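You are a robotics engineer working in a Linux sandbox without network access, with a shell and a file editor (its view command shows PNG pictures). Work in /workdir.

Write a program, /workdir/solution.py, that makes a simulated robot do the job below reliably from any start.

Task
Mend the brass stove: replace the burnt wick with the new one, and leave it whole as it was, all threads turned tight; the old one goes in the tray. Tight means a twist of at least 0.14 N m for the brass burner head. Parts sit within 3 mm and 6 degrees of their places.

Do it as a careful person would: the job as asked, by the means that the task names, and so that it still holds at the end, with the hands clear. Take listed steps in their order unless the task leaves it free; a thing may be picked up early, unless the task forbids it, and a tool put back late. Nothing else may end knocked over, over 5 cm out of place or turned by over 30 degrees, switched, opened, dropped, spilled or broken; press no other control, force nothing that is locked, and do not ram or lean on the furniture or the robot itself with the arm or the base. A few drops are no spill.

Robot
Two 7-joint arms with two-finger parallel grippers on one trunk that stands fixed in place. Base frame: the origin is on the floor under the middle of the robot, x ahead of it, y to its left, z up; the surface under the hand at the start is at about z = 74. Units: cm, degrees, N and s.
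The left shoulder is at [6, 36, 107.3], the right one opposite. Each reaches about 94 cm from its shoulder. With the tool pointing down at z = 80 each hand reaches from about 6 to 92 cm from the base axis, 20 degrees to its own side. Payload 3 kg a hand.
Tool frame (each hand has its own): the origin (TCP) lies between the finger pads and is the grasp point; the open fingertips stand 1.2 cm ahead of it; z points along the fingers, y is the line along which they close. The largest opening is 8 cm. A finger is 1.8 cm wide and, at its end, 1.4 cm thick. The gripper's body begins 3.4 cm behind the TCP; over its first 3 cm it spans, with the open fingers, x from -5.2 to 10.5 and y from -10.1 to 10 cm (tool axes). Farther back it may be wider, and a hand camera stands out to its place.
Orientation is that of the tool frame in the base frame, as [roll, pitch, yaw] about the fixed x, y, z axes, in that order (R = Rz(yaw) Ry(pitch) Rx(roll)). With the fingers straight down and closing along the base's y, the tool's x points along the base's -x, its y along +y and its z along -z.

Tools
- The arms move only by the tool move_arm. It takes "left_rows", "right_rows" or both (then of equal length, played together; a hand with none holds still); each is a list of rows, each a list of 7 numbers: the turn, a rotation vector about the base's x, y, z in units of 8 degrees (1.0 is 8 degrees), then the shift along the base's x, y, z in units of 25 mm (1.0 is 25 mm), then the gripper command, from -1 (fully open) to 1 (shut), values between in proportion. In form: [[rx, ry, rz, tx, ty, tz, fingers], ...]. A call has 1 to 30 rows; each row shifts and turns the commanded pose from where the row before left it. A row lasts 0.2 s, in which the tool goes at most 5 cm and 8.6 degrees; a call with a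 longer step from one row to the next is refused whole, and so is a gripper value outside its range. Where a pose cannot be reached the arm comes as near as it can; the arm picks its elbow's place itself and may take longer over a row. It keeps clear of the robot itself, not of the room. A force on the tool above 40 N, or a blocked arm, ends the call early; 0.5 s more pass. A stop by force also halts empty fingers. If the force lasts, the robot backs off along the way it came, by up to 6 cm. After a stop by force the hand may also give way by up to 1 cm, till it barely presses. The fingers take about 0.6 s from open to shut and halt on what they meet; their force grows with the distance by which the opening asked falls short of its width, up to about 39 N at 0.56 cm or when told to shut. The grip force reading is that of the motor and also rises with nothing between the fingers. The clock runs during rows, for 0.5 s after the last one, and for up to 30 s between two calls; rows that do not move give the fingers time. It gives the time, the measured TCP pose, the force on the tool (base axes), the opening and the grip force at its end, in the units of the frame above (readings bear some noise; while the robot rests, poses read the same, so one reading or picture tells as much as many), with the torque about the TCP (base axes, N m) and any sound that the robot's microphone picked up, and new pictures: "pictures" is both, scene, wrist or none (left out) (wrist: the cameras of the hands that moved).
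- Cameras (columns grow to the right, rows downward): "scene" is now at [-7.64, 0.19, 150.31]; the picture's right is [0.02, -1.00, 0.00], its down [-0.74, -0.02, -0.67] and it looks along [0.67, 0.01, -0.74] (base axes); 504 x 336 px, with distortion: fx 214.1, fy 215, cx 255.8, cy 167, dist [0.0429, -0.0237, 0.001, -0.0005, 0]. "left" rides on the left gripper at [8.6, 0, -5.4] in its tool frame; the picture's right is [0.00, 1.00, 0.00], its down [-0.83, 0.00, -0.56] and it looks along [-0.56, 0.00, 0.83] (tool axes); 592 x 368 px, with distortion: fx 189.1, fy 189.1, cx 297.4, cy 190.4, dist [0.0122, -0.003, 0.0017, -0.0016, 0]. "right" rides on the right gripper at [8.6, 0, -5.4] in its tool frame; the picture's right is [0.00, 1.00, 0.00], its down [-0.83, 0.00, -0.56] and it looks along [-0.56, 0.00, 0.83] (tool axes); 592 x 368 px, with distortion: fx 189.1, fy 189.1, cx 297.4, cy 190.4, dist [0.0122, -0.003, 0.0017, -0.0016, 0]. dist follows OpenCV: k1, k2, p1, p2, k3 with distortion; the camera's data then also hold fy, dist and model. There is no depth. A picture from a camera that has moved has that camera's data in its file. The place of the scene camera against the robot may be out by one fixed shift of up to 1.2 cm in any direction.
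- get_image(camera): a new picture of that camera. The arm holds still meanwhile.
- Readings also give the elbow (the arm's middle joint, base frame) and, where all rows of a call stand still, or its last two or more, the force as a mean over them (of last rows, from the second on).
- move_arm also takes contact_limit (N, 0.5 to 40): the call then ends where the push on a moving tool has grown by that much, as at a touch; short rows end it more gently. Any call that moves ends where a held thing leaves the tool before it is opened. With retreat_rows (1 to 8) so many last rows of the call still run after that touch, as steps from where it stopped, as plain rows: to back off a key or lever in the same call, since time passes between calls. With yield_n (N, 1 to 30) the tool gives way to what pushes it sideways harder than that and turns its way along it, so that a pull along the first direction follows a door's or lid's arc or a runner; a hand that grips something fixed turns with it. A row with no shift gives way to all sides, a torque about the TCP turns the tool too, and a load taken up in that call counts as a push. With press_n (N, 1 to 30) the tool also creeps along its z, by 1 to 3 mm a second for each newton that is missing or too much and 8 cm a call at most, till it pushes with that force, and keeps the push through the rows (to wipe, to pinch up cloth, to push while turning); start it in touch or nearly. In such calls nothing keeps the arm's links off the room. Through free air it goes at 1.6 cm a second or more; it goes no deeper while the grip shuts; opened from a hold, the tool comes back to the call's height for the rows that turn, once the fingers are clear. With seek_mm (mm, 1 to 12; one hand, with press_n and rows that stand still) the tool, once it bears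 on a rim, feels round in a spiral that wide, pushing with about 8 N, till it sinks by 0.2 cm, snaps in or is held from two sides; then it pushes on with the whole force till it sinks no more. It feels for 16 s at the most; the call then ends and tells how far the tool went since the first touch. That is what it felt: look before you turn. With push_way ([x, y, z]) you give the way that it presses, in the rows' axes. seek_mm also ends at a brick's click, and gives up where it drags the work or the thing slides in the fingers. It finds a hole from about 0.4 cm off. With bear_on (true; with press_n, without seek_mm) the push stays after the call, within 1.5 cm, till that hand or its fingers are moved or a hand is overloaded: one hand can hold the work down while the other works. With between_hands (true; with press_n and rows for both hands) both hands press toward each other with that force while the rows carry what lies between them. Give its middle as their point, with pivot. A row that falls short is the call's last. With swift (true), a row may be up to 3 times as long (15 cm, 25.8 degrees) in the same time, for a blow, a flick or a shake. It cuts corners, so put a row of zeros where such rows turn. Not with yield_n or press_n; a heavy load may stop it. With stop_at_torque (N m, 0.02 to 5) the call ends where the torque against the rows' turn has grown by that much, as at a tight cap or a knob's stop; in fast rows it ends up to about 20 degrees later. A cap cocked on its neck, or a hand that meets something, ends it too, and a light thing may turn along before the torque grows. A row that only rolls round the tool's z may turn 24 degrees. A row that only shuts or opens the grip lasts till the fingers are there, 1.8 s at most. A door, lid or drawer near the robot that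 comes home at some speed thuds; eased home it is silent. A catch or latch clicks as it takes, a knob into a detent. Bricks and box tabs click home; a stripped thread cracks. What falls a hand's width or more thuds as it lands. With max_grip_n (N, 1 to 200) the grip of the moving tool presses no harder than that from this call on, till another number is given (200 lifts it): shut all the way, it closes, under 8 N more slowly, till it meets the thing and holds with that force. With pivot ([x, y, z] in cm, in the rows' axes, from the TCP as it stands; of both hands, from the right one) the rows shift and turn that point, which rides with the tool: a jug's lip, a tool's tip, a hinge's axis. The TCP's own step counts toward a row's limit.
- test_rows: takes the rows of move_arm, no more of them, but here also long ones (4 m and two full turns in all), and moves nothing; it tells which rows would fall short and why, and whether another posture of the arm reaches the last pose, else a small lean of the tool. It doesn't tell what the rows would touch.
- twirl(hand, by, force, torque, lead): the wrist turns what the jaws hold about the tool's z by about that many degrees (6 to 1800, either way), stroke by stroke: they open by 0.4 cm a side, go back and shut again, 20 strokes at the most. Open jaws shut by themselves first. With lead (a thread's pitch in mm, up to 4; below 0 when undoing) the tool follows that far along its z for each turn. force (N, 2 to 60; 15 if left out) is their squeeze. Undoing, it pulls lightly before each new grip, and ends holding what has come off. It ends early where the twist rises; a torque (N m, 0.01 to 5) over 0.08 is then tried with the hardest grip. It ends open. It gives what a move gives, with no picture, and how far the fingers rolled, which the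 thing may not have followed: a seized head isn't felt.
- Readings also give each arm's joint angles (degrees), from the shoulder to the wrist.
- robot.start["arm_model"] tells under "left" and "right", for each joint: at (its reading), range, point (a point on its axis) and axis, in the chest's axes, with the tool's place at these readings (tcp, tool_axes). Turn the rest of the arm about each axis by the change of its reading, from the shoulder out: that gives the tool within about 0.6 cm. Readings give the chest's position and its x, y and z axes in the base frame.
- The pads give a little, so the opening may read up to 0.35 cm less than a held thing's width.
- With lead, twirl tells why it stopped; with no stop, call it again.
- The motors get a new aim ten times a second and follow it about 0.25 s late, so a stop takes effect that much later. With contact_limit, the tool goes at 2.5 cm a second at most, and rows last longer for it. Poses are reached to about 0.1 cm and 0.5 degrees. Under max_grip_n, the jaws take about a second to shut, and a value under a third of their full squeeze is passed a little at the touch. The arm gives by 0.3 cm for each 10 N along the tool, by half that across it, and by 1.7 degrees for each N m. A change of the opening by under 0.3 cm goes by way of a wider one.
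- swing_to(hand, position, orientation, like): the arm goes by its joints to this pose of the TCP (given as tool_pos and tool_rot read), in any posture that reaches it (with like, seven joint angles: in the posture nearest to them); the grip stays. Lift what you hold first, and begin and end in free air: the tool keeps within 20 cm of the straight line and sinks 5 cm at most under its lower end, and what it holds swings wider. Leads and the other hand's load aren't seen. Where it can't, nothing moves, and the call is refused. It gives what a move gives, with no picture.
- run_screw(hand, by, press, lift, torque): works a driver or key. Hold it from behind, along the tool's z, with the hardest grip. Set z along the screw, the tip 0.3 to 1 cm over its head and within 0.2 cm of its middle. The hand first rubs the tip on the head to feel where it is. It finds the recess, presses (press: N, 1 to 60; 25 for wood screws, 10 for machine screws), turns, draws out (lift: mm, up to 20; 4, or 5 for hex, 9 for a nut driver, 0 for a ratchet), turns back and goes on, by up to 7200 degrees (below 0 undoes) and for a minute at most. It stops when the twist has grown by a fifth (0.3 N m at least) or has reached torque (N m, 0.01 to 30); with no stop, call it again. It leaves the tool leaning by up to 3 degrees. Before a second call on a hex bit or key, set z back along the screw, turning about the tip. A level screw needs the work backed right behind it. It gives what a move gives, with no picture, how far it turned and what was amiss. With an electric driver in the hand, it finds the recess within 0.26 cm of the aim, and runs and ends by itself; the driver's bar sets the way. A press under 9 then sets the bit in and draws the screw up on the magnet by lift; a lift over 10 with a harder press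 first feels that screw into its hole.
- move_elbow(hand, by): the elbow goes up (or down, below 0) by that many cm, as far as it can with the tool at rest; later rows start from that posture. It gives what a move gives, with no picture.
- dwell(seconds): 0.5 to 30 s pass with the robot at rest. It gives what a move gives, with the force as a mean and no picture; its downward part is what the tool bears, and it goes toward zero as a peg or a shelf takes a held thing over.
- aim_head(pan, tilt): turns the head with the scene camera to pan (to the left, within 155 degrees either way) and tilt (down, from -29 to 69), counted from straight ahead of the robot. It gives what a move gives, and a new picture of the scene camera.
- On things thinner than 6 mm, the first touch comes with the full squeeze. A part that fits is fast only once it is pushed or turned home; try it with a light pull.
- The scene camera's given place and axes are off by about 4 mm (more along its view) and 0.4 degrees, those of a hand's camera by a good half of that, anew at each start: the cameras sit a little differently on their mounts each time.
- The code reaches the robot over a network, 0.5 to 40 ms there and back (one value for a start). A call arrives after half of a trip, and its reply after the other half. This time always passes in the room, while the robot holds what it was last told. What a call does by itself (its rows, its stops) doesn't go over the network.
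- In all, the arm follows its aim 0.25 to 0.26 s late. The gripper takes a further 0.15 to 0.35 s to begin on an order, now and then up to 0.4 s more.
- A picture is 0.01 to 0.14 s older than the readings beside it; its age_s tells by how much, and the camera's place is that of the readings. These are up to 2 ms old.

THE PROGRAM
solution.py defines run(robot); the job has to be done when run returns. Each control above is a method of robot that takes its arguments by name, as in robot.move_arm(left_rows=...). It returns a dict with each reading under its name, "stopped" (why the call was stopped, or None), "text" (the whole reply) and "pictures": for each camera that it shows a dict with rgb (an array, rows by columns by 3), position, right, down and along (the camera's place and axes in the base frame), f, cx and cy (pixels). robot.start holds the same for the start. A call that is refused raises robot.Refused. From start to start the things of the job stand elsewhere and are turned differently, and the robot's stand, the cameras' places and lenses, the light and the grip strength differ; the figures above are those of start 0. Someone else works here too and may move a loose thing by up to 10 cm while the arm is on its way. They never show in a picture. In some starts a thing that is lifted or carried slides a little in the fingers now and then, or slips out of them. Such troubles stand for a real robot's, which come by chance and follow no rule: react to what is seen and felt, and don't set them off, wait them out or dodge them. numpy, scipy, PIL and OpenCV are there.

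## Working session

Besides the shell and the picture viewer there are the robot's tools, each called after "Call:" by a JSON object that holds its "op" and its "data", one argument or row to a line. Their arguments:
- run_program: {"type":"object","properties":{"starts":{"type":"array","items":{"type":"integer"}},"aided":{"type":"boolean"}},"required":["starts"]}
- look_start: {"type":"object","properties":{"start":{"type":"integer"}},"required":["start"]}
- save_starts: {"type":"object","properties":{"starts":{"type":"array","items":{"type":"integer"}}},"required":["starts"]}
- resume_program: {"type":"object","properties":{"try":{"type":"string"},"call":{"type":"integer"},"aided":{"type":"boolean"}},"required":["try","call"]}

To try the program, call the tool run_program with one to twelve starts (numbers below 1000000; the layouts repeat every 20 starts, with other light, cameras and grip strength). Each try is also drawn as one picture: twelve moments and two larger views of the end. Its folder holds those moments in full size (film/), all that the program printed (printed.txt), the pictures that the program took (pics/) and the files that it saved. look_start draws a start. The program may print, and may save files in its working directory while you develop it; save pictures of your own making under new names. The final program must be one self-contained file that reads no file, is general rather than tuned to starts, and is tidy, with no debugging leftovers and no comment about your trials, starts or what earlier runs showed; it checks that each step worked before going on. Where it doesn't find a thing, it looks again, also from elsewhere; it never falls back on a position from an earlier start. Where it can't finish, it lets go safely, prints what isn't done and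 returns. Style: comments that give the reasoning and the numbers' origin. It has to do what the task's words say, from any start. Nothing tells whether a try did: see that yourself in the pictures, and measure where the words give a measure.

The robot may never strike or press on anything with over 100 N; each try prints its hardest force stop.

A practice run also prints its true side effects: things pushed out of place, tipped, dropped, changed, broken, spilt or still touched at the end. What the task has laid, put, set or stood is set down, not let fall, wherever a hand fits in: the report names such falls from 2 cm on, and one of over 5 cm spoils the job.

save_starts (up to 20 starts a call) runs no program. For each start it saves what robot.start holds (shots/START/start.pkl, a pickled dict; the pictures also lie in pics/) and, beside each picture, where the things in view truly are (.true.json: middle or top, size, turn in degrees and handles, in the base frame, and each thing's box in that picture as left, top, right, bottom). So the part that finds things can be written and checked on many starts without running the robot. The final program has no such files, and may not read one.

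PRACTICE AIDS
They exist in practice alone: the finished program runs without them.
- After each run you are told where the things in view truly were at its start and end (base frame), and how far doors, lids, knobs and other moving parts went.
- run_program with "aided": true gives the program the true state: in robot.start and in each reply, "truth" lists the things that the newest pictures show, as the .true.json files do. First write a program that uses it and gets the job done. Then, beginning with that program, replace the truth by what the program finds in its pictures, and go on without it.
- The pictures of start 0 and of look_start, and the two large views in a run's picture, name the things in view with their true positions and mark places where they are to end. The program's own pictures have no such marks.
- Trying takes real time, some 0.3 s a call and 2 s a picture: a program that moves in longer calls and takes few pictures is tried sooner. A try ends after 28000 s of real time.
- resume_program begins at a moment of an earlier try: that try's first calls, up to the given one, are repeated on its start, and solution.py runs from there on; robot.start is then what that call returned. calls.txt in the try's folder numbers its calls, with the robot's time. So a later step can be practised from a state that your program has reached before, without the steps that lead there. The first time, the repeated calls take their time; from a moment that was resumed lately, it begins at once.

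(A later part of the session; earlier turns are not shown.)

View /workdir/view/a.png

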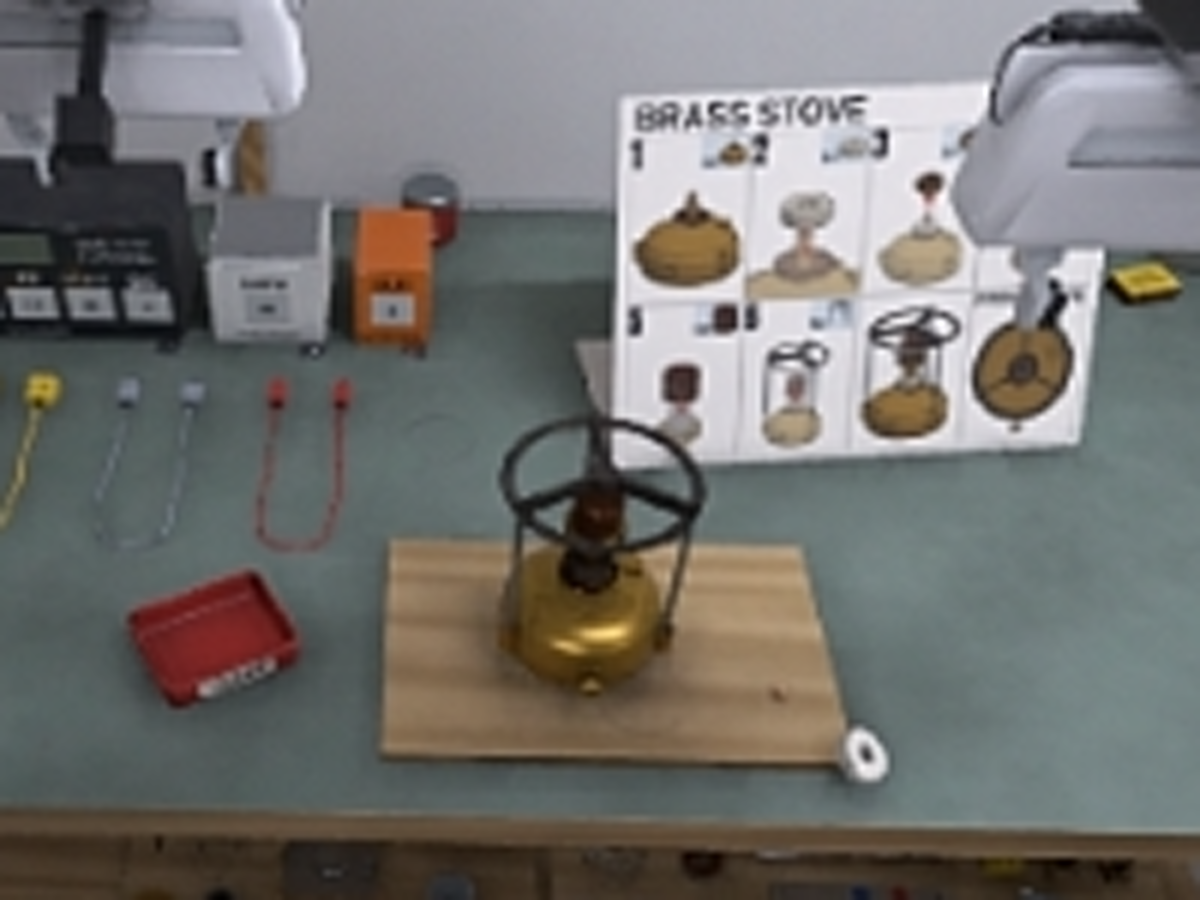

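View /workdir/view/b.png

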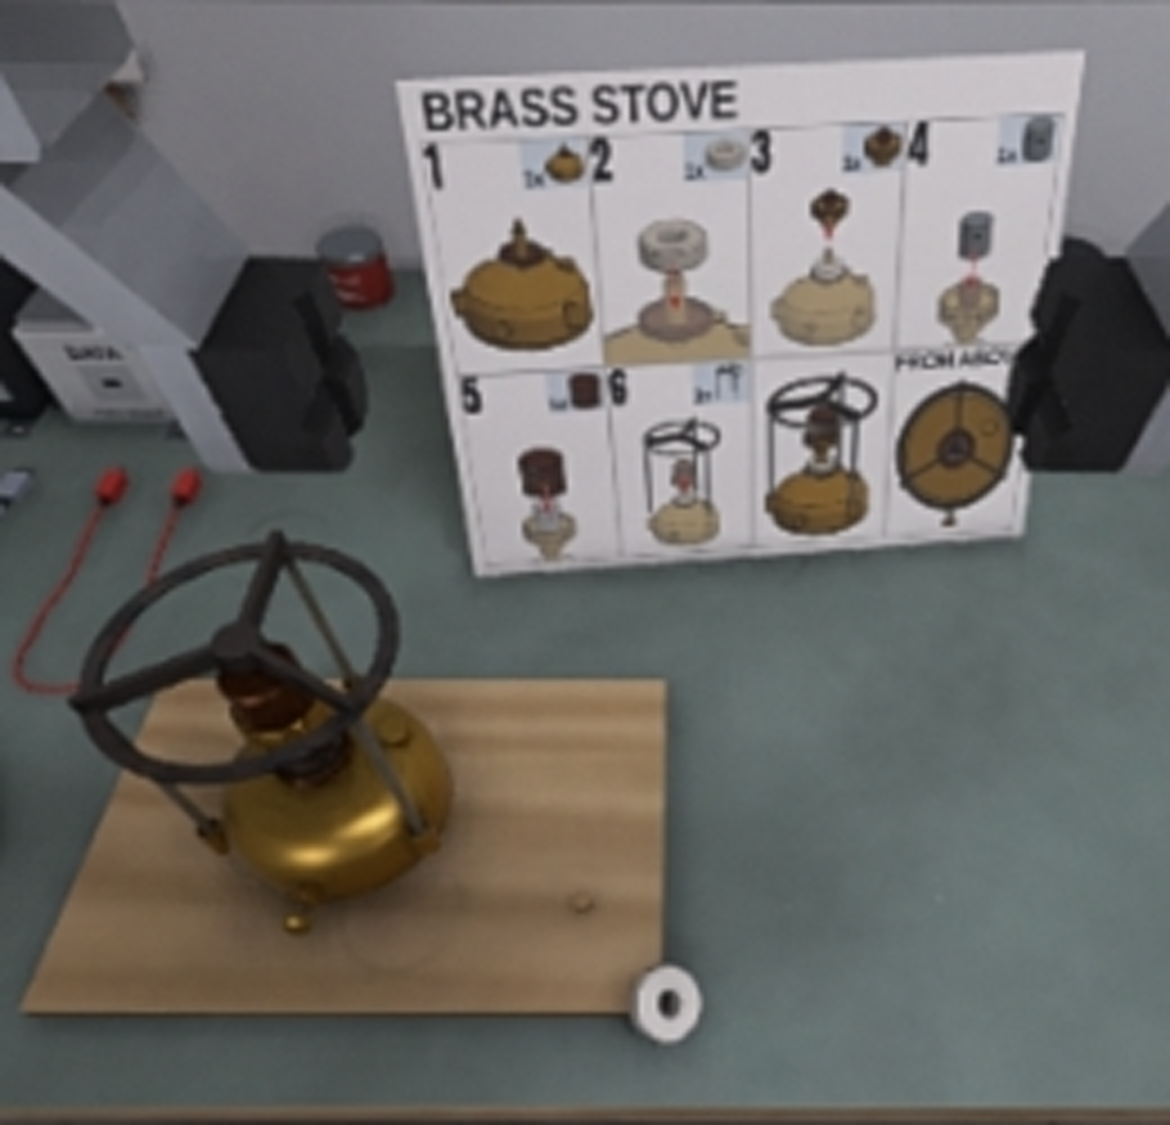

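```bash
cd /workdir; mkdir -p dev; cat > dev/lib.py <<'E'
import numpy as np, cv2, pickle
from scipy.spatial.transform import Rotation as Rot
np.set_printoptions(precision=2, suppress=True, linewidth=160)

def R_of(rpy): return Rot.from_euler('xyz', rpy, degrees=True)
def down(yaw=0., lean=0.):
    # yaw about base z; lean>0 turns the fingers forward (away from the camera side)
    return Rot.from_euler('z', yaw, degrees=True)*Rot.from_euler('y', -lean, degrees=True)*R_of([180,0,180])
def gcmd(w): return float(np.clip(1-w/4.,-1,1))
class Arm:
    def __init__(s, robot, side):
        s.r=robot; s.side=side; s.last=robot.start; s.g=-1. if robot.start[side+'_finger_force']<3 else 1.
    @property
    def pos(s): return np.array(s.last[s.side+'_tool_pos'],float)
    @property
    def rot(s): return R_of(s.last[s.side+'_tool_rot'])
    @property
    def force(s): return np.array(s.last[s.side+'_wrist_force'])
    @property
    def torque(s): return np.array(s.last[s.side+'_torque'])
    @property
    def opening(s): return s.last[s.side+'_opening']
    def show(s,tag=''):
        l=s.last;k=s.side
        print(tag,'t',l['time'],s.pos,l[k+'_tool_rot'],'F',s.force,'T',s.torque,'open',s.opening,l[k+'_finger_force'],'J',l[k+'_joint angles'],'stopped',l['stopped'])
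        extra=[x for x in l['text'].split('\n') if not x.startswith(('left_','right_','time','chest','head pan'))]
        if extra: print('      ',extra)
    def rows(s, rows, **kw):
        s.last=s.r.move_arm(**{s.side+'_rows':[[float(v) for v in r] for r in rows]}, **kw); return s.last
    def go(s, pos=None, rot=None, g=None, step=3., astep=8., still=0, **kw):
        if g is not None: s.g=g
        d=np.zeros(3) if pos is None else np.array(pos)-s.pos
        rv=np.zeros(3) if rot is None else (rot*s.rot.inv()).as_rotvec(degrees=True)
        n=int(max(1,np.ceil(np.linalg.norm(d)/step),np.ceil(np.linalg.norm(rv)/astep)))
        rows=[list(rv/n/8)+list(d/n/2.5)+[s.g]]*n+[[0]*6+[s.g]]*still
        while rows:
            k=dict(kw)
            if len(rows)>30: k.pop('pictures',None)
            s.rows(rows[:30],**k); rows=rows[30:]
            if s.last['stopped']: break
        return s.last
    def by(s,d,**kw): return s.go(s.pos+np.array(d),**kw)
    def grip(s,g,n=1,**kw):
        s.g=g; return s.rows([[0]*6+[g]]*n,**kw)
    def pic(s):
        return s.r.get_image(camera=s.side)['pictures'][s.side]
    def cam_at(s, target, rot, dist):
        "TCP position that puts target on the camera axis at dist"
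        return np.array(target)-rot.apply(np.array([8.6,0,-5.4])+dist*np.array([-0.5619,0,0.8272]))
def truth(rep):
    return {t['name']:t for t in rep.get('truth',[])}
E
cat > mk.sh <<'E'
#!/bin/bash
cat dev/lib.py dev/$1.py > solution.py
E
chmod +x mk.sh
cat > dev/e1.py <<'E'
def run(robot):
    print(type(robot.start['truth']), [m for m in dir(robot) if not m.startswith('_')])
    R=Arm(robot,'right')
    S=np.array([60.5,-12,84])
    # leaflet
    R.go([68,-30,105],down(0,40),pictures='wrist'); R.show('leaf')
    R.go([72,-30,96],down(0,40),pictures='wrist'); R.show('leaf')
    R.go([60,-30,110],down(0,0)); R.show()
    R.go([60.5,-12,100],down(0,0),pictures='wrist'); R.show('over')
    R.go([60.5,-12,95],down(0,0),pictures='wrist'); R.show('over')
    R.go([66,-12,98],down(0,-34),pictures='wrist'); R.show('over straight')
    R.go([60.5,-12,105],down(0,0)); 
    R.go([45,-12,100],down(0,30)); 
    R.go([48,-12,92],down(0,35),pictures='wrist'); R.show('side')
    R.go([45,-12,100],down(0,30)); 
    R.go([60,-30,100],down(80,30)); 
    R.go([60,-25,92],down(80,35),pictures='wrist'); R.show('side2')
    print(R.last['text']); print(R.last['truth'])
    R.go([60,-30,105],down(80,30)); 
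E
./mk.sh e1
```

```text
(no output)
```

Call:
{"op": "run_program", "data": {
  "starts": [0],
  "aided": true
}}

```text
start 0: the program ran to its end; ended at 24 s after 13 calls; force stops 0; side effects: none; picture: runs/002_start0/film.png
truly, at the start (base frame, cm): new wick middle [48.9, -31.3, 75.5], turned 170.0 degrees; drilled outer cap middle [60.5, -12.0, 87.9], turned -90.0 degrees; three legged pot rest middle [60.6, -12.0, 84.6], turned -90.0 degrees; brass burner head middle [60.5, -12.0, 86.2], turned -90.0 degrees; burnt wick middle [60.5, -12.0, 82.6], turned -90.0 degrees; scrap tray top [59.0, 16.2, 74.4], turned -61.0 degrees; tray middle [59.0, 16.2, 75.3], turned -61.0 degrees; red lead middle [78.4, 11.0, 74.3]; grey lead middle [78.4, 25.0, 74.2]
truly, at the end (base frame, cm): new wick middle [48.9, -31.3, 75.5], turned 170.0 degrees; drilled outer cap middle [60.5, -12.0, 87.9], turned -90.0 degrees; three legged pot rest middle [60.6, -12.0, 84.6], turned -90.0 degrees; brass burner head middle [60.5, -12.0, 86.2], turned -90.0 degrees; burnt wick middle [60.5, -12.0, 82.6], turned -90.0 degrees; scrap tray top [59.0, 16.2, 74.4], turned -61.0 degrees; brass stove tank middle [59.7, -12.0, 80.1], turned -90.0 degrees; brass stove project board middle [59.5, -14.0, 75.0], turned -90.0 degrees; tray middle [59.0, 16.2, 75.3], turned -61.0 degrees; brass stove leaflet middle [92.4, -36.5, 87.3], turned -84.0 degrees; red lead middle [78.4, 11.0, 74.3]; grey lead middle [78.4, 25.0, 74.2]
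rn about the tool's z of: [240.0, -80.0]"]
time: 22.5
left_tool_pos: [63.73, 17.62, 111.58]
left_tool_rot: [180.0, 0.0, -180.0]
left_wrist_force: [0.8, 0.1, -0.2]
left_torque: [0.04, 0.02, 0.01]
left_opening: 7.99
left_finger_force: 0.0
left_joint angles: [12.2, 8.6, 5.9, 101.0, -0.9, 70.4, 18.2]
left_elbow: [18.48, 32.48, 137.16]
right_tool_pos: [60.02, -25.09, 91.89]
right_tool_rot: [179.9, 34.8, -100.1]
right_wrist_force: [0.2, -0.8, 0.9]
right_torque: [-0.02, 0.06, -0.03]
right_opening: 8.02
right_finger_force: 0.1
right_joint angles: [53.3, 19.7, -50.8, 127.8, 67.9, 53.9, -124.4]
right_elbow: [20.39, -27.31, 135.31]
right joints allow a turn about the tool's z of: [240.0, -80.0]
chest position: [-0.03, -0.01, 107.29]
chest axes: [[1.0, 0.0, 0.0002], [0.0, 1.0, 0.0001], [-0.0002, -0.0001, 1.0]]
head pan, tilt: [1.3, 48.0]
[{'name': 'new wick', 'centre': [48.9, -31.3, 75.5], 'size': [3.8, 3.8, 1.2], 'yaw': 170.0, 'tilt': 34, 'foot_top_z': [73.6, 77.3]}, {'name': 'drilled outer cap', 'centre': [60.5, -12.0, 87.9], 'size': [3.7, 3.7, 2.9], 'yaw': -90.0, 'tilt': 0, 'foot_top_z': [86.4, 89.3]}, {'name': 'three legged pot rest', 'centre': [60.6, -12.0, 84.6], 'size': [14.0, 13.9, 14.0], 'yaw': -90.0, 'tilt': 0, 'foot_top_z': [77.6, 91.6]}, {'name': 'brass burner head', 'centre': [60.5, -12.0, 86.2], 'size': [4.4, 4.4, 3.6], 'yaw': -90.0, 'tilt': 0, 'foot_top_z': [84.4, 88.0]}, {'name': 'burnt wick', 'centre': [60.5, -12.0, 82.6], 'size': [3.8, 3.8, 1.2], 'yaw': -90.0, 'tilt': 0, 'foot_top_z': [82.0, 83.2]}, {'name': 'scrap tray', 'top': [59.0, 16.2, 74.4], 'size': [10.4, 8.4], 'yaw': -61.0}, {'name': 'brass stove tank', 'centre': [59.7, -12.0, 80.1], 'size': [12.8, 16.1, 9.9], 'yaw': -90.0, 'tilt': 0, 'foot_top_z': [75.2, 85.1]}, {'name': 'brass stove project board', 'centre':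 [59.5, -14.0, 75.0], 'size': [34.0, 22.0, 2.0], 'yaw': -90.0, 'tilt': 0, 'foot_top_z': [74.0, 76.0]}, {'name': 'brass stove leaflet', 'centre': [92.4, -36.5, 87.3], 'size': [42.0, 19.3, 26.5], 'yaw': -84.0, 'tilt': 0, 'foot_top_z': [74.0, 100.5]}, {'name': 'tray', 'centre': [59.0, 16.2, 75.3], 'size': [11.0, 9.0, 2.6], 'yaw': -61.0, 'tilt': 0, 'foot_top_z': [74.0, 76.6]}, {'name': 'red lead', 'centre': [78.4, 11.0, 74.3], 'corners': [[71.0, 13.4, 74.2], [70.8, 9.1, 74.2], [88.1, 8.0, 74.6], [88.1, 14.0, 74.6]], 'top_z': 74.7}, {'name': 'grey lead', 'centre': [78.4, 25.0, 74.2], 'corners': [[70.9, 26.9, 74.2], [71.0, 22.6, 74.2], [88.1, 22.0, 74.5], [88.1, 28.0, 74.5]], 'top_z': 74.5}]
```

```bash
cd /workdir; ls -R runs/002_start0; cat runs/002_start0/printed.txt | head -20; cat runs/002_start0/calls.txt
```

```text
runs/002_start0:
calls.txt
film
film.png
pics
printed.txt
solution.py

runs/002_start0/film:
00_0s.png
01_0s.png
02_7s.png
03_7s.png
04_12s.png
05_12s.png
06_17s.png
07_17s.png
08_22s.png
09_22s.png
10_24s.png
11_24s.png

runs/002_start0/pics:
000_left.json
000_left.png
000_right.json
000_right.png
000_scene.json
000_scene.png
001_right.json
001_right.png
002_right.json
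002_right.png
005_right.json
005_right.png
006_right.json
006_right.png
007_right.json
007_right.png
011_right.json
011_right.png
015_right.json
015_right.png
<class 'list'> ['Refused', 'start']
leaf t 2.5 [ 68.11 -30.08 105.  ] [-180.0, 39.8, -179.9] F [ 0.3  0.  -0.6] T [0.   0.03 0.03] open 8.02 0.1 J [-4.8, 4.3, 7.1, 132.4, -27.5, 4.0, 28.8] stopped None
       ["right joints allow a turn about the tool's z of: [90.0, -270.0]"]
leaf t 3.8 [ 71.86 -29.98  96.07] [-180.0, 40.3, 180.0] F [0.  0.3 0.4] T [ 0.05 -0.01  0.  ] open 8.02 0.0 J [11.5, 20.7, -13.3, 123.1, -47.9, -5.6, 50.1] stopped None
       ["right joints allow a turn about the tool's z of: [170.0, -280.0]"]
 t 6.6 [ 60.13 -29.88 109.92] [-179.8, 0.0, 180.0] F [0.2 0.4 0. ] T [0.03 0.01 0.  ] open 8.02 0.1 J [-19.5, -1.9, 25.8, 116.3, 0.7, 65.4, 5.9] stopped None
       ["right joints allow a turn about the tool's z of: [110.0, -210.0]"]
over t 8.5 [ 60.53 -12.08 100.05] [179.9, -0.1, 179.9] F [ 0.5 -0.4  0.6] T [0.04 0.02 0.03] open 8.02 0.0 J [-6.5, 14.3, 31.8, 113.3, -9.0, 54.9, 29.9] stopped None
       ["right joints allow a turn about the tool's z of: [90.0, -270.0]"]
over t 9.4 [ 60.52 -12.04  94.96] [179.8, 0.0, 179.9] F [-1.1 -0.9  0.4] T [-0.01 -0.03  0.01] open 8.02 0.1 J [-5.1, 18.7, 30.2, 115.7, -12.1, 48.6, 31.9] stopped None
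       ["right joints allow a turn about the tool's z of: [90.0, -270.0]"]
over straight t 11.8 [ 65.88 -12.02  98.  ] [179.9, -34.1, -179.7] F [0.  0.1 0.3] T [ 0.   -0.03 -0.01] open 8.02 0.1 J [2.5, 50.1, 27.6, 59.3, -6.4, 105.7, 26.7] stopped None
       ["right joints allow a turn about the tool's z of: [100.0, -250.0]"]
side t 17.1 [ 48.04 -12.1   92.01] [-179.7, 35.3, -179.7] F [-0.1  0.3  0.5] T [-0.01 -0.02 -0.01] open 8.02 0.1 J [-61.2, -24.0, 91.8, 155.8, -27.9, -7.2, 65.5] stopped None
       ["right joints allow a turn about the tool's z of: [140.0, -320.0]"]
side2 t 22.5 [ 60.02 -25.09  91.89] [179.9, 34.8, -100.1] F [ 0.2 -0.8  0.9] T [-0.02  0.06 -0.03] open 8.02 0.1 J [53.3, 19.7, -50.8, 127.8, 67.9, 53.9, -124.4] stopped None
       ["right joints allow a turn about the tool's z of: [240.0, -80.0]"]
time: 22.5
left_tool_pos: [63.73, 17.62, 111.58]
left_tool_rot: [180.0, 0.0, -180.0]
1 2.5 s move_arm
2 3.8 s move_arm
3 6.6 s move_arm
4 8.5 s move_arm
5 9.4 s move_arm
6 11.8 s move_arm
7 13.5 s move_arm
8 15.9 s move_arm
9 17.1 s move_arm
10 18.4 s move_arm
11 21.1 s move_arm
12 22.5 s move_arm
13 24.1 s move_arm
```

View /workdir/runs/002_start0/film.png

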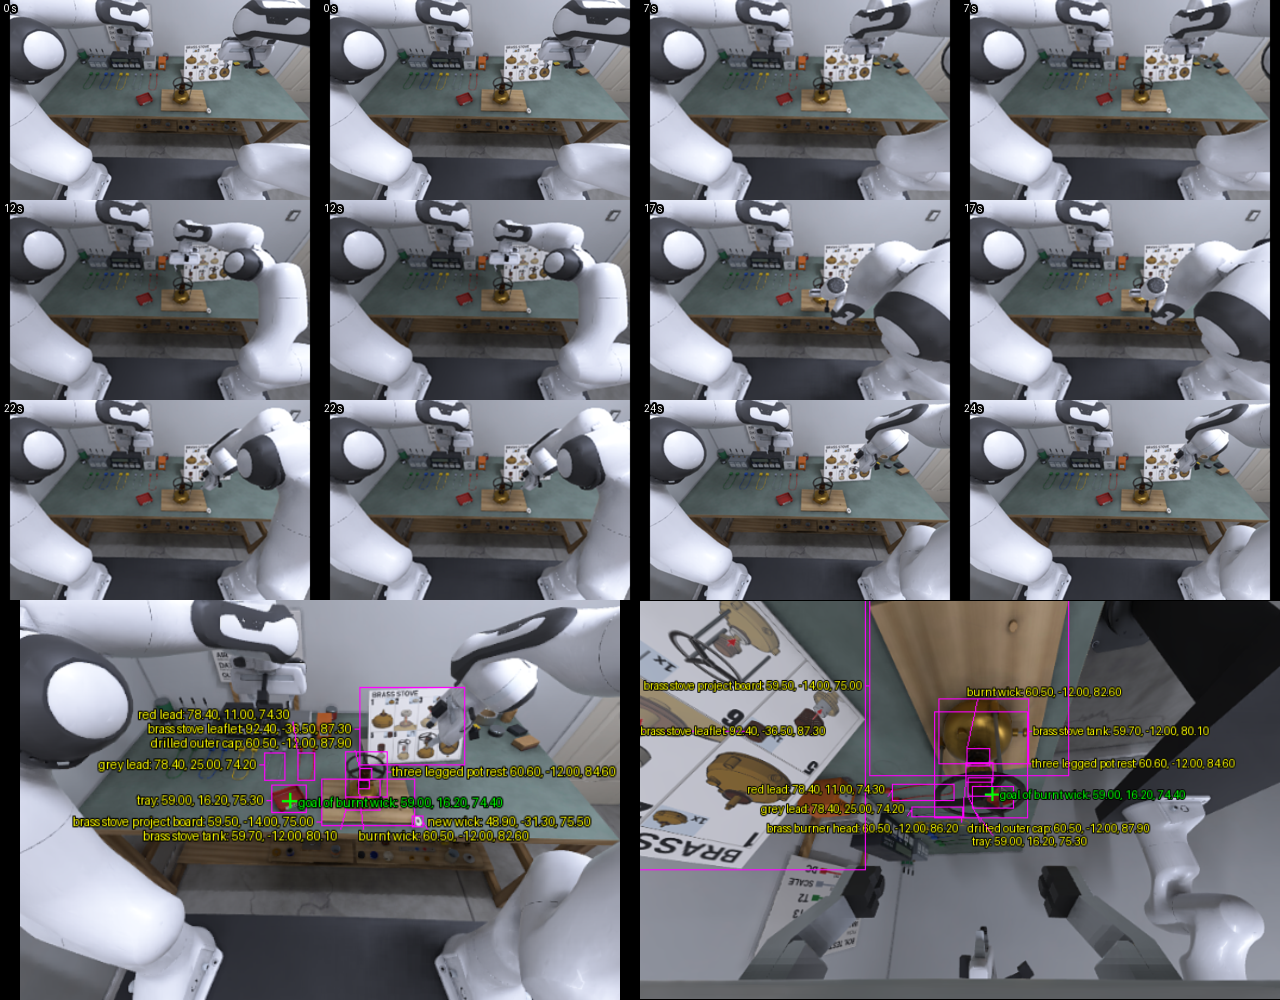

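```bash
cd /workdir; cat > v.py <<'E'
#!/usr/bin/env python3
"v.py out scale cols file[:x0,y0,x1,y1] ... (hand pictures are turned upright)"
import sys,cv2,numpy as np
out,sc,cols=sys.argv[1],float(sys.argv[2]),int(sys.argv[3])
ims=[]
for a in sys.argv[4:]:
    f,_,b=a.partition(':')
    im=cv2.imread(f)
    if b:
        x0,y0,x1,y1=map(int,b.split(',')); im=im[y0:y1,x0:x1]
    if 'scene' not in f and 'film' not in f: im=im[::-1,::-1]
    im=(255*(im/255.)**0.75).astype(np.uint8)
    im=cv2.resize(im,None,fx=sc,fy=sc,interpolation=cv2.INTER_CUBIC)
    cv2.putText(im,f.split('/')[-1][:-4],(3,12),0,0.4,(0,255,255),1)
    ims.append(im)
h=max(i.shape[0] for i in ims);w=max(i.shape[1] for i in ims)
rows=(len(ims)+cols-1)//cols
M=np.zeros((rows*h,cols*w,3),np.uint8)
for k,i in enumerate(ims): M[k//cols*h:k//cols*h+i.shape[0],k%cols*w:k%cols*w+i.shape[1]]=i
cv2.imwrite(f'view/{out}.png',M)
E
chmod +x v.py; P=runs/002_start0/pics; ./v.py a 2.2 1 $P/002_right.png; ./v.py b 2.6 2 $P/006_right.png:170,60,430,290 $P/007_right.png:170,80,430,310 $P/011_right.png:170,60,430,290 $P/015_right.png:170,60,430,290
```

```text
(no output)
```

View /workdir/view/a.png

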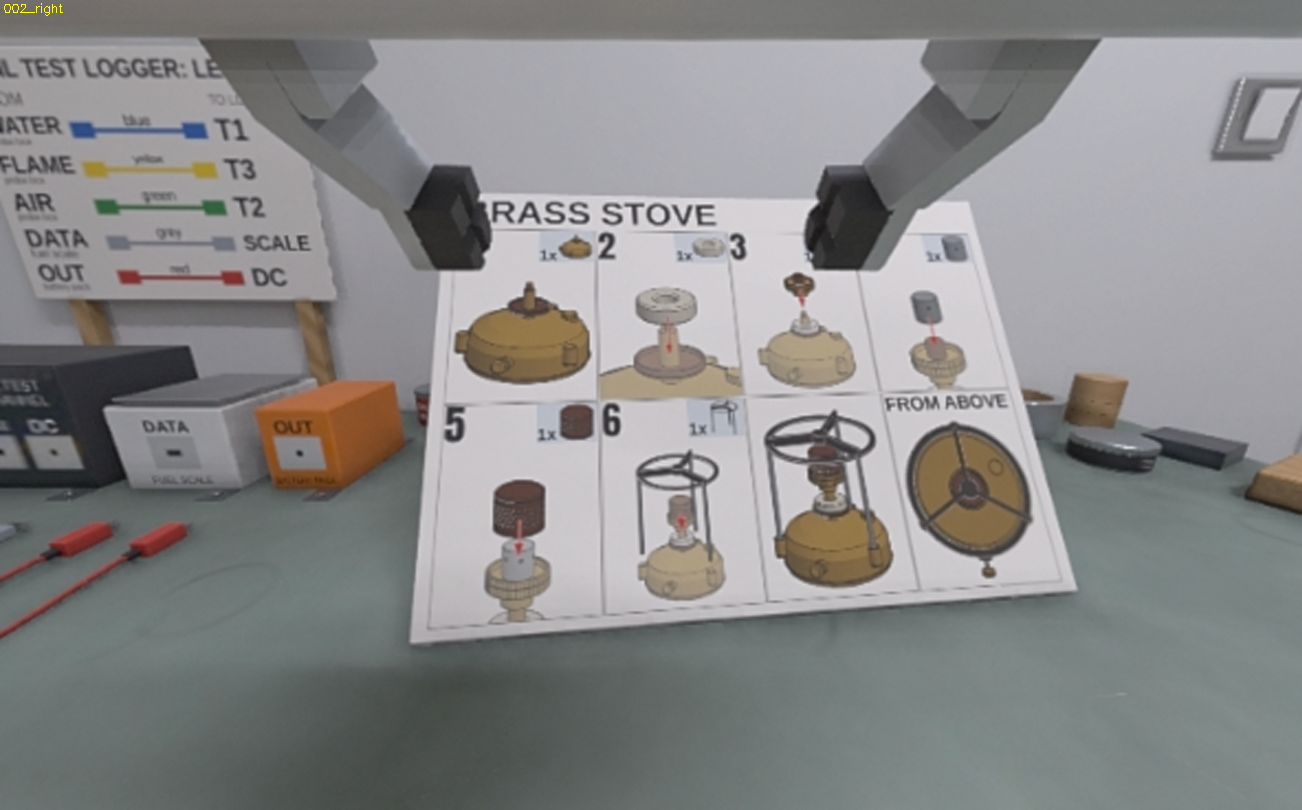

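View /workdir/view/b.png

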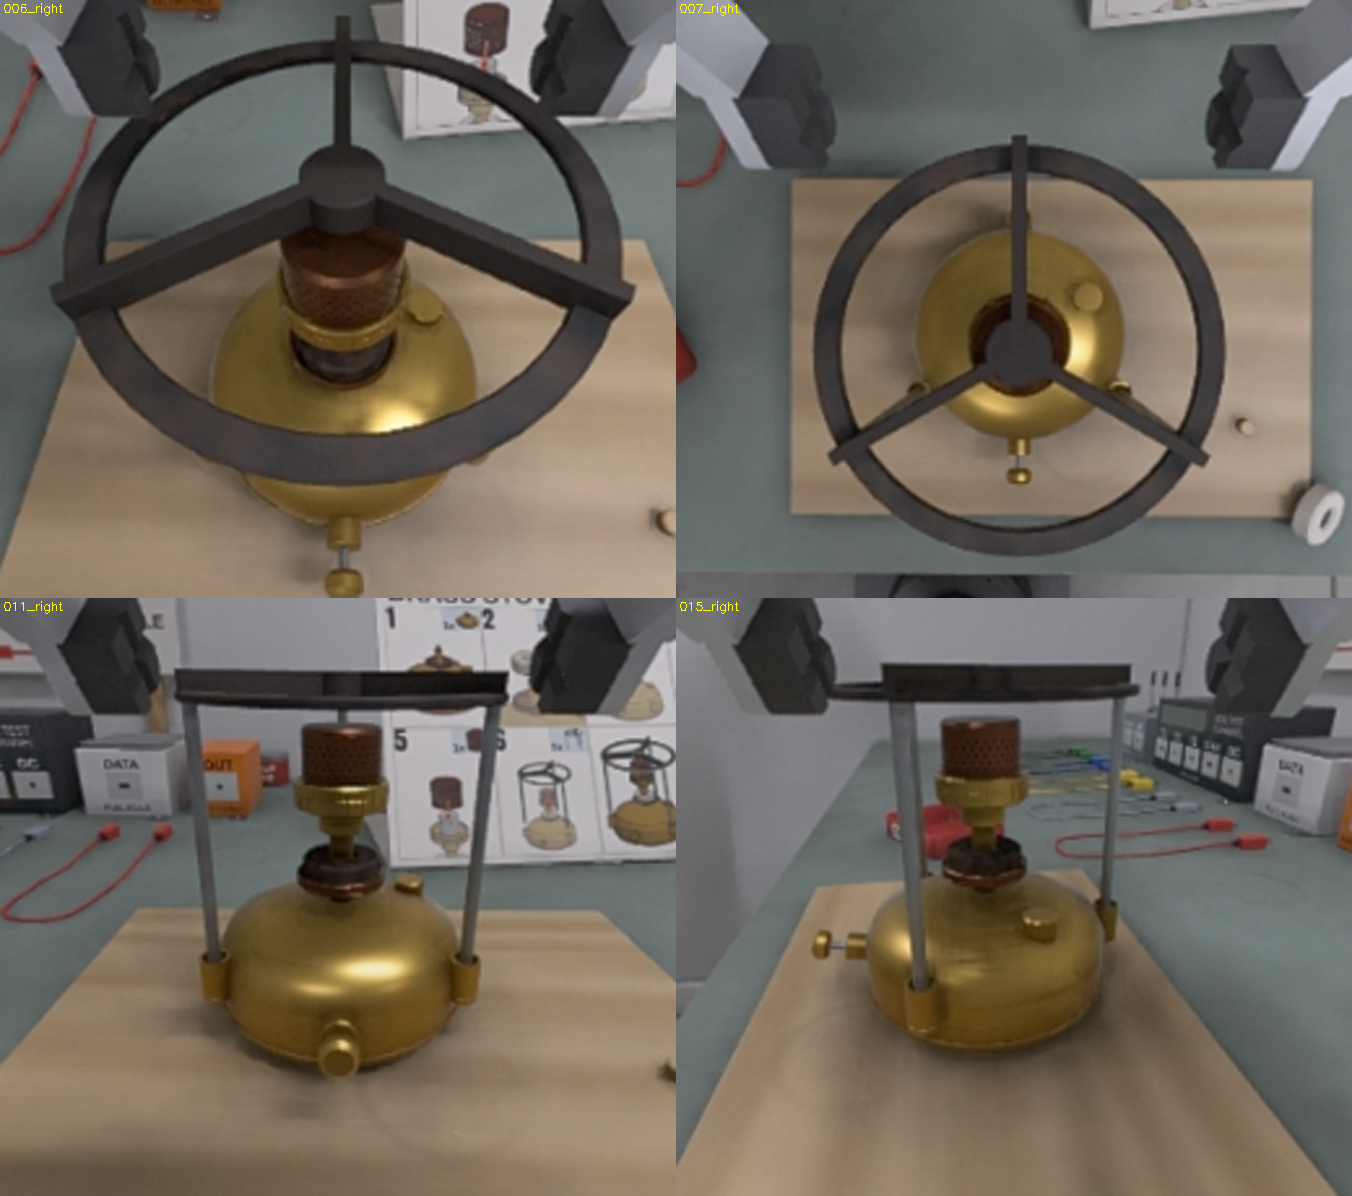

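```bash
cd /workdir; cat > dev/e2.py <<'E'
def tr(A,*names):
    t=truth(A.last)
    for n,v in t.items():
        if any(k in n for k in names): print('      *',n,v.get('centre'),v.get('size'),v.get('yaw'),v.get('tilt'),v.get('foot_top_z'))
def run(robot):
    R=Arm(robot,'right')
    S=np.array([60.5,-12,0])
    D=down()
    R.go(S+[0,0,100],D,g=1,pictures='wrist',still=4); R.show('closed')
    R.go(S+[2.2,0,95],D,g=gcmd(1.6),pictures='wrist',still=3); R.show('over')
    R.go(S+[2.2,0,91.3],D,contact_limit=5,pictures='wrist'); R.show('down')
    R.grip(1,pictures='wrist'); R.show('grip');tr(R,'rest')
    R.by([0,0,1],step=0.3,pictures='wrist'); R.show('lift');tr(R,'rest','tank')
    R.by([0,0,3],step=0.5,pictures='wrist'); R.show('lift');tr(R,'rest','tank')
    R.by([0,0,10],step=2,pictures='wrist'); R.show('lift');tr(R,'rest','tank')
    R.last=robot.dwell(seconds=2); R.show('weight')
    R.go([62,-48,105],D,pictures='wrist'); R.show('side');tr(R,'rest')
    R.go([62,-48,89],D)
    R.go([62,-48,87],D,step=0.2,contact_limit=3,pictures='wrist'); R.show('set');tr(R,'rest')
    R.grip(gcmd(2),pictures='wrist'); R.show('open');tr(R,'rest')
    R.by([0,0,10]); 
    R.go(S+[0,0,97],D,g=gcmd(5.5),pictures='wrist'); R.show('over cap');tr(R,'cap','rest')
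    R.go(S+[0,0,88.9],D,contact_limit=5,pictures='wrist'); R.show('down')
    R.grip(1,max_grip_n=15,pictures='wrist'); R.show('grip');tr(R,'cap')
    R.by([0,0,1],step=0.3,pictures='wrist'); R.show('lift');tr(R,'cap')
    R.by([0,0,5],step=0.5,pictures='wrist'); R.show('lift');tr(R,'')
    R.go([66,-26,92],D)
    R.go([66,-26,79],D)
    R.go([66,-26,77],D,step=0.2,contact_limit=3,pictures='wrist'); R.show('set');tr(R,'cap')
    R.grip(gcmd(5.5)); R.by([0,0,17],pictures='wrist'); tr(R,'cap')
    R.go(S+[0,0,95],D,g=-1,pictures='wrist'); R.show('over');tr(R,'cap','inner')
    R.go([52,-12,93],down(0,35),pictures='wrist'); R.show('side')
    R.go(S+[0,0,97],D)
E
./mk.sh e2
```

```text
(no output)
```

Call:
{"op": "run_program", "data": {
  "starts": [0],
  "aided": true
}}

```text
start 0: the program ran to its end; ended at 53 s after 26 calls; force stops 0; side effects: none; picture: runs/003_start0/film.png
truly, at the start (base frame, cm): new wick middle [48.9, -31.3, 75.5], turned 170.0 degrees; drilled outer cap middle [60.5, -12.0, 87.9], turned -90.0 degrees; three legged pot rest middle [60.6, -12.0, 84.6], turned -90.0 degrees; brass burner head middle [60.5, -12.0, 86.2], turned -90.0 degrees; burnt wick middle [60.5, -12.0, 82.6], turned -90.0 degrees; scrap tray top [59.0, 16.2, 74.4], turned -61.0 degrees; tray middle [59.0, 16.2, 75.3], turned -61.0 degrees; red lead middle [78.4, 11.0, 74.3]; grey lead middle [78.4, 25.0, 74.2]
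truly, at the end (base frame, cm): new wick middle [48.9, -31.3, 75.5], turned 170.0 degrees; small inner cap middle [60.5, -12.0, 87.5], turned -90.0 degrees; drilled outer cap middle [65.9, -26.0, 76.6], turned -90.0 degrees; three legged pot rest middle [59.8, -48.1, 81.0], turned -90.0 degrees; brass burner head middle [60.5, -12.0, 86.2], turned -90.0 degrees; burnt wick middle [60.5, -12.0, 82.6], turned -90.0 degrees; scrap tray top [59.0, 16.2, 74.4], turned -61.0 degrees; brass stove tank middle [59.7, -12.0, 80.1], turned -90.0 degrees; brass stove project board middle [59.5, -14.0, 75.0], turned -90.0 degrees; tray middle [59.0, 16.2, 75.3], turned -61.0 degrees; red lead middle [78.4, 11.0, 74.3]; grey lead middle [78.4, 25.0, 74.2]; red plug middle [90.2, 8.0, 74.6], turned -90.0 degrees; brass stove leaflet middle [92.4, -36.5, 87.3], turned -84.0 degrees
.5] [3.8, 3.8, 1.2] 170.0 34 [73.6, 77.3]
      * small inner cap [60.5, -12.0, 87.5] [2.2, 2.2, 2.2] -90.0 0 [86.4, 88.6]
      * drilled outer cap [60.5, -11.9, 93.9] [3.7, 3.7, 2.9] -90.0 0 [92.5, 95.4]
      * three legged pot rest [59.8, -48.1, 81.0] [14.0, 13.9, 14.0] -90.0 0 [74.0, 88.0]
      * brass burner head [60.5, -12.0, 86.2] [4.4, 4.4, 3.6] -90.0 0 [84.4, 88.0]
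      * burnt wick [60.5, -12.0, 82.6] [3.8, 3.8, 1.2] -90.0 0 [82.0, 83.2]
      * scrap tray None [10.4, 8.4] -61.0 None None
      * brass stove tank [59.7, -12.0, 80.1] [12.8, 16.1, 9.9] -90.0 0 [75.2, 85.1]
      * brass stove project board [59.5, -14.0, 75.0] [34.0, 22.0, 2.0] -90.0 0 [74.0, 76.0]
      * tray [59.0, 16.2, 75.3] [11.0, 9.0, 2.6] -61.0 0 [74.0, 76.6]
      * red lead [78.4, 11.0, 74.3] None None None None
      * grey lead [78.4, 25.0, 74.2] None None None None
      * red plug [90.2, 14.0, 74.6] [1.3, 1.3, 4.6] -90.0 90 [74.0, 75.3]
      * brass stove leaflet [92.4, -36.5, 87.3] [42.0, 19.3, 26.5] -84.0 0 [74.0, 100.5]
set t 43.5 [ 66.   -25.97  77.69] [-179.8, -0.2, 179.6] F [ 0.8 -0.5  0.3] T [ 0.01 -0.03  0.  ] open 3.69 15.7 J [4.0, 37.4, 5.3, 112.5, -6.6, 30.7, 14.3] stopped stopped in row 10 (right hand): the force on the tool changed by as much as was asked; the commanded pose now lies on the row's line, as far along as the tool got
       ["right joints allow a turn about the tool's z of: [140.0, -250.0]", "stopped in row 10 (right hand): the force on the tool changed by as much as was asked; the commanded pose now lies on the row's line, as far along as the tool got"]
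      * drilled outer cap [65.9, -26.0, 76.7] [3.7, 3.7, 2.9] -90.0 0 [75.2, 78.1]
      * small inner cap [60.5, -12.0, 87.5] [2.2, 2.2, 2.2] -90.0 0 [86.4, 88.6]
      * drilled outer cap [65.9, -26.0, 76.6] [3.7, 3.7, 2.9] -90.0 0 [75.2, 78.1]
over t 47.9 [ 60.49 -12.1   95.01] [179.8, -0.1, -179.7] F [ 0.1 -0.6 -0.2] T [ 0.04  0.01 -0.02] open 7.99 0.1 J [12.2, 16.5, 12.0, 116.0, -4.2, 48.0, 26.2] stopped None
       ["right joints allow a turn about the tool's z of: [100.0, -270.0]"]
      * small inner cap [60.5, -12.0, 87.5] [2.2, 2.2, 2.2] -90.0 0 [86.4, 88.6]
      * drilled outer cap [65.9, -26.0, 76.6] [3.7, 3.7, 2.9] -90.0 0 [75.2, 78.1]
side t 50.2 [ 52.09 -12.05  92.96] [179.9, 35.1, 179.9] F [ 1.5 -0.7 -0.1] T [0.   0.   0.02] open 7.99 0.1 J [25.6, 4.4, -2.4, 141.5, -84.1, 12.9, 103.4] stopped None
       ["right joints allow a turn about the tool's z of: [10.0, -310.0]"]
```

```bash
cd /workdir; grep -v "joints allow" runs/003_start0/printed.txt | cut -c1-170 | head -40; ls runs/003_start0/pics/*right.png | xargs -n1 basename | tr '\n' ' '
```

```text
closed t 3.5 [ 60.43 -12.06  99.92] [-179.8, 0.1, 179.8] F [-0.2  0.5  0.5] T [0.01 0.02 0.03] open 0.0 26.6 J [7.9, 12.7, 16.7, 113.7, -4.7, 54.2, 27.2] stopped None
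over t 5.1 [ 62.77 -12.06  95.06] [179.7, -0.2, -179.7] F [ 0.   0.2 -0.1] T [-0.01 -0.02  0.  ] open 1.62 0.0 J [8.1, 20.1, 15.7, 111.0, -6.5, 50.0, 26.7] stopped None
down t 7.1 [ 62.68 -11.97  91.21] [180.0, 0.0, -180.0] F [-0.9 -0.3 -0.1] T [-0.01  0.04  0.  ] open 1.62 0.0 J [9.0, 23.4, 14.7, 112.2, -8.3, 45.3, 28.5] stopped None
grip t 8.2 [ 62.68 -11.98  91.23] [180.0, 0.1, -180.0] F [-0.4 -0.3  0.1] T [0.03 0.02 0.01] open 0.45 38.5 J [9.0, 23.4, 14.8, 112.3, -8.2, 45.2, 28.4] stopped None
      * three legged pot rest [60.6, -12.0, 84.6] [14.0, 13.9, 14.0] -90.0 0 [77.6, 91.6]
lift t 9.5 [ 62.68 -11.99  92.31] [180.0, 0.1, -180.0] F [-0.1 -0.2 -3.1] T [ 0.   -0.04  0.  ] open 0.45 38.8 J [8.9, 22.3, 14.9, 112.1, -7.9, 46.4, 28.2] stopped None
      * three legged pot rest [60.6, -12.0, 85.7] [14.0, 13.9, 14.0] -90.0 0 [78.7, 92.7]
      * brass stove tank [59.7, -12.0, 80.1] [12.8, 16.1, 9.9] -90.0 0 [75.2, 85.1]
lift t 11.3 [ 62.68 -11.94  95.22] [180.0, 0.1, 179.9] F [-0.4 -0.6 -2.4] T [-0.01 -0.08  0.  ] open 0.45 39.2 J [8.6, 19.7, 15.4, 111.2, -6.8, 49.8, 27.6] stopped None
      * three legged pot rest [60.5, -12.0, 88.6] [14.0, 13.9, 14.0] -90.0 0 [81.6, 95.6]
      * brass stove tank [59.7, -12.0, 80.1] [12.8, 16.1, 9.9] -90.0 0 [75.2, 85.1]
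lift t 12.8 [ 62.63 -11.9  105.29] [-179.9, 0.1, -180.0] F [ 0.8  0.5 -3.1] T [-0.01 -0.05  0.  ] open 0.45 39.3 J [8.2, 12.9, 16.1, 105.1, -4.1, 62.6, 25.8] stopped None
      * three legged pot rest [60.5, -11.9, 98.7] [14.0, 13.9, 14.0] -90.0 0 [91.6, 105.7]
      * brass stove tank [59.7, -12.0, 80.1] [12.8, 16.1, 9.9] -90.0 0 [75.2, 85.1]
weight t 15.3 [ 62.62 -11.89 105.28] [180.0, 0.1, -180.0] F [-0.1  0.4 -3.4] T [ 0.03 -0.06 -0.02] open 0.45 38.4 J [8.2, 12.8, 16.1, 105.1, -4.1, 62.5, 25.8] stopped Non
side t 18.4 [ 62.02 -48.1  105.05] [180.0, 0.1, -180.0] F [ 0.6 -0.3 -1.8] T [-0.07 -0.06  0.02] open 0.45 38.8 J [-11.9, 5.4, -0.3, 114.9, 0.1, 59.6, -12.2] stopped None
      * three legged pot rest [59.9, -48.1, 98.4] [14.0, 13.9, 14.0] -90.0 0 [91.4, 105.4]
set t 22.6 [ 62.01 -48.08  87.64] [-180.0, -0.1, 180.0] F [-0.5 -0.3  0.2] T [ 0.   -0.06  0.02] open 0.45 38.8 J [-11.7, 20.5, -0.5, 122.4, 0.2, 37.2, -12.2] stopped sto
      * three legged pot rest [59.9, -48.1, 81.0] [14.0, 13.9, 14.0] -90.0 0 [74.0, 88.1]
open t 23.8 [ 61.91 -48.05  87.65] [-179.9, -0.1, 180.0] F [ 0.5 -0.2 -0.5] T [-0.03 -0.01  0.01] open 2.0 0.0 J [-11.7, 20.4, -0.5, 122.6, 0.2, 37.1, -12.2] stopped None
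      * three legged pot rest [59.8, -48.1, 81.0] [14.0, 13.9, 14.0] -90.0 0 [74.0, 88.0]
over cap t 28.2 [ 60.48 -11.93  97.09] [-179.8, -0.2, 179.9] F [-0.7  0.3  0.5] T [0.03 0.01 0.02] open 5.47 0.1 J [11.3, 14.9, 13.2, 114.8, -4.5, 51.0, 27.0] stopped Non
      * drilled outer cap [60.5, -12.0, 87.9] [3.7, 3.7, 2.9] -90.0 0 [86.4, 89.3]
      * three legged pot rest [59.8, -48.1, 81.0] [14.0, 13.9, 14.0] -90.0 0 [74.0, 88.0]
down t 32.0 [ 60.56 -11.98  88.92] [-179.9, -0.1, -180.0] F [0.6 0.3 0.9] T [ 0.02 -0.02  0.03] open 5.47 0.0 J [12.2, 22.7, 11.9, 117.1, -7.0, 41.0, 28.5] stopped None
grip t 33.9 [ 60.56 -11.98  88.92] [-180.0, -0.1, 180.0] F [-0.2  0.1  0.5] T [-0.01  0.03 -0.03] open 3.69 14.9 J [12.2, 22.7, 11.9, 117.1, -7.0, 40.9, 28.5] stopped Non
      * drilled outer cap [60.5, -12.0, 87.9] [3.7, 3.7, 2.9] -90.0 0 [86.4, 89.3]
lift t 35.3 [ 60.53 -12.    89.94] [-180.0, -0.1, 180.0] F [-0.4  0.3 -0.4] T [0.02 0.   0.  ] open 3.69 15.7 J [12.0, 21.6, 12.1, 117.0, -6.6, 42.1, 28.3] stopped None
      * drilled outer cap [60.5, -12.0, 88.9] [3.7, 3.7, 2.9] -90.0 0 [87.4, 90.3]
lift t 37.8 [ 60.57 -11.91  94.98] [-180.0, -0.1, 179.9] F [0.7 0.5 0.5] T [-0.02 -0.01  0.02] open 3.69 15.1 J [11.6, 16.8, 12.8, 115.6, -4.9, 48.2, 27.2] stopped None
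      * new wick [48.9, -31.3, 75.5] [3.8, 3.8, 1.2] 170.0 34 [73.6, 77.3]
      * small inner cap [60.5, -12.0, 87.5] [2.2, 2.2, 2.2] -90.0 0 [86.4, 88.6]
      * drilled outer cap [60.5, -11.9, 93.9] [3.7, 3.7, 2.9] -90.0 0 [92.5, 95.4]
      * three legged pot rest [59.8, -48.1, 81.0] [14.0, 13.9, 14.0] -90.0 0 [74.0, 88.0]
      * brass burner head [60.5, -12.0, 86.2] [4.4, 4.4, 3.6] -90.0 0 [84.4, 88.0]
      * burnt wick [60.5, -12.0, 82.6] [3.8, 3.8, 1.2] -90.0 0 [82.0, 83.2]
      * scrap tray None [10.4, 8.4] -61.0 None None
      * brass stove tank [59.7, -12.0, 80.1] [12.8, 16.1, 9.9] -90.0 0 [75.2, 85.1]
      * brass stove project board [59.5, -14.0, 75.0] [34.0, 22.0, 2.0] -90.0 0 [74.0, 76.0]
      * tray [59.0, 16.2, 75.3] [11.0, 9.0, 2.6] -61.0 0 [74.0, 76.6]
000_right.png 001_right.png 002_right.png 004_right.png 005_right.png 006_right.png 007_right.png 009_right.png 011_right.png 014_right.png 015_right.png 018_right.png 019_right.png 021_right.png 022_right.png 023_right.png 027_right.png 030_right.png 031_right.png 032_right.png 
```

```bash
cd /workdir; P=runs/003_start0/pics; B=170,110,430,360; ./v.py b 1.7 3 $P/001_right.png:$B $P/005_right.png:$B $P/009_right.png:$B $P/019_right.png:$B $P/021_right.png:$B $P/023_right.png:$B $P/030_right.png:$B $P/031_right.png:$B $P/032_right.png:$B
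```

```text
(no output)
```

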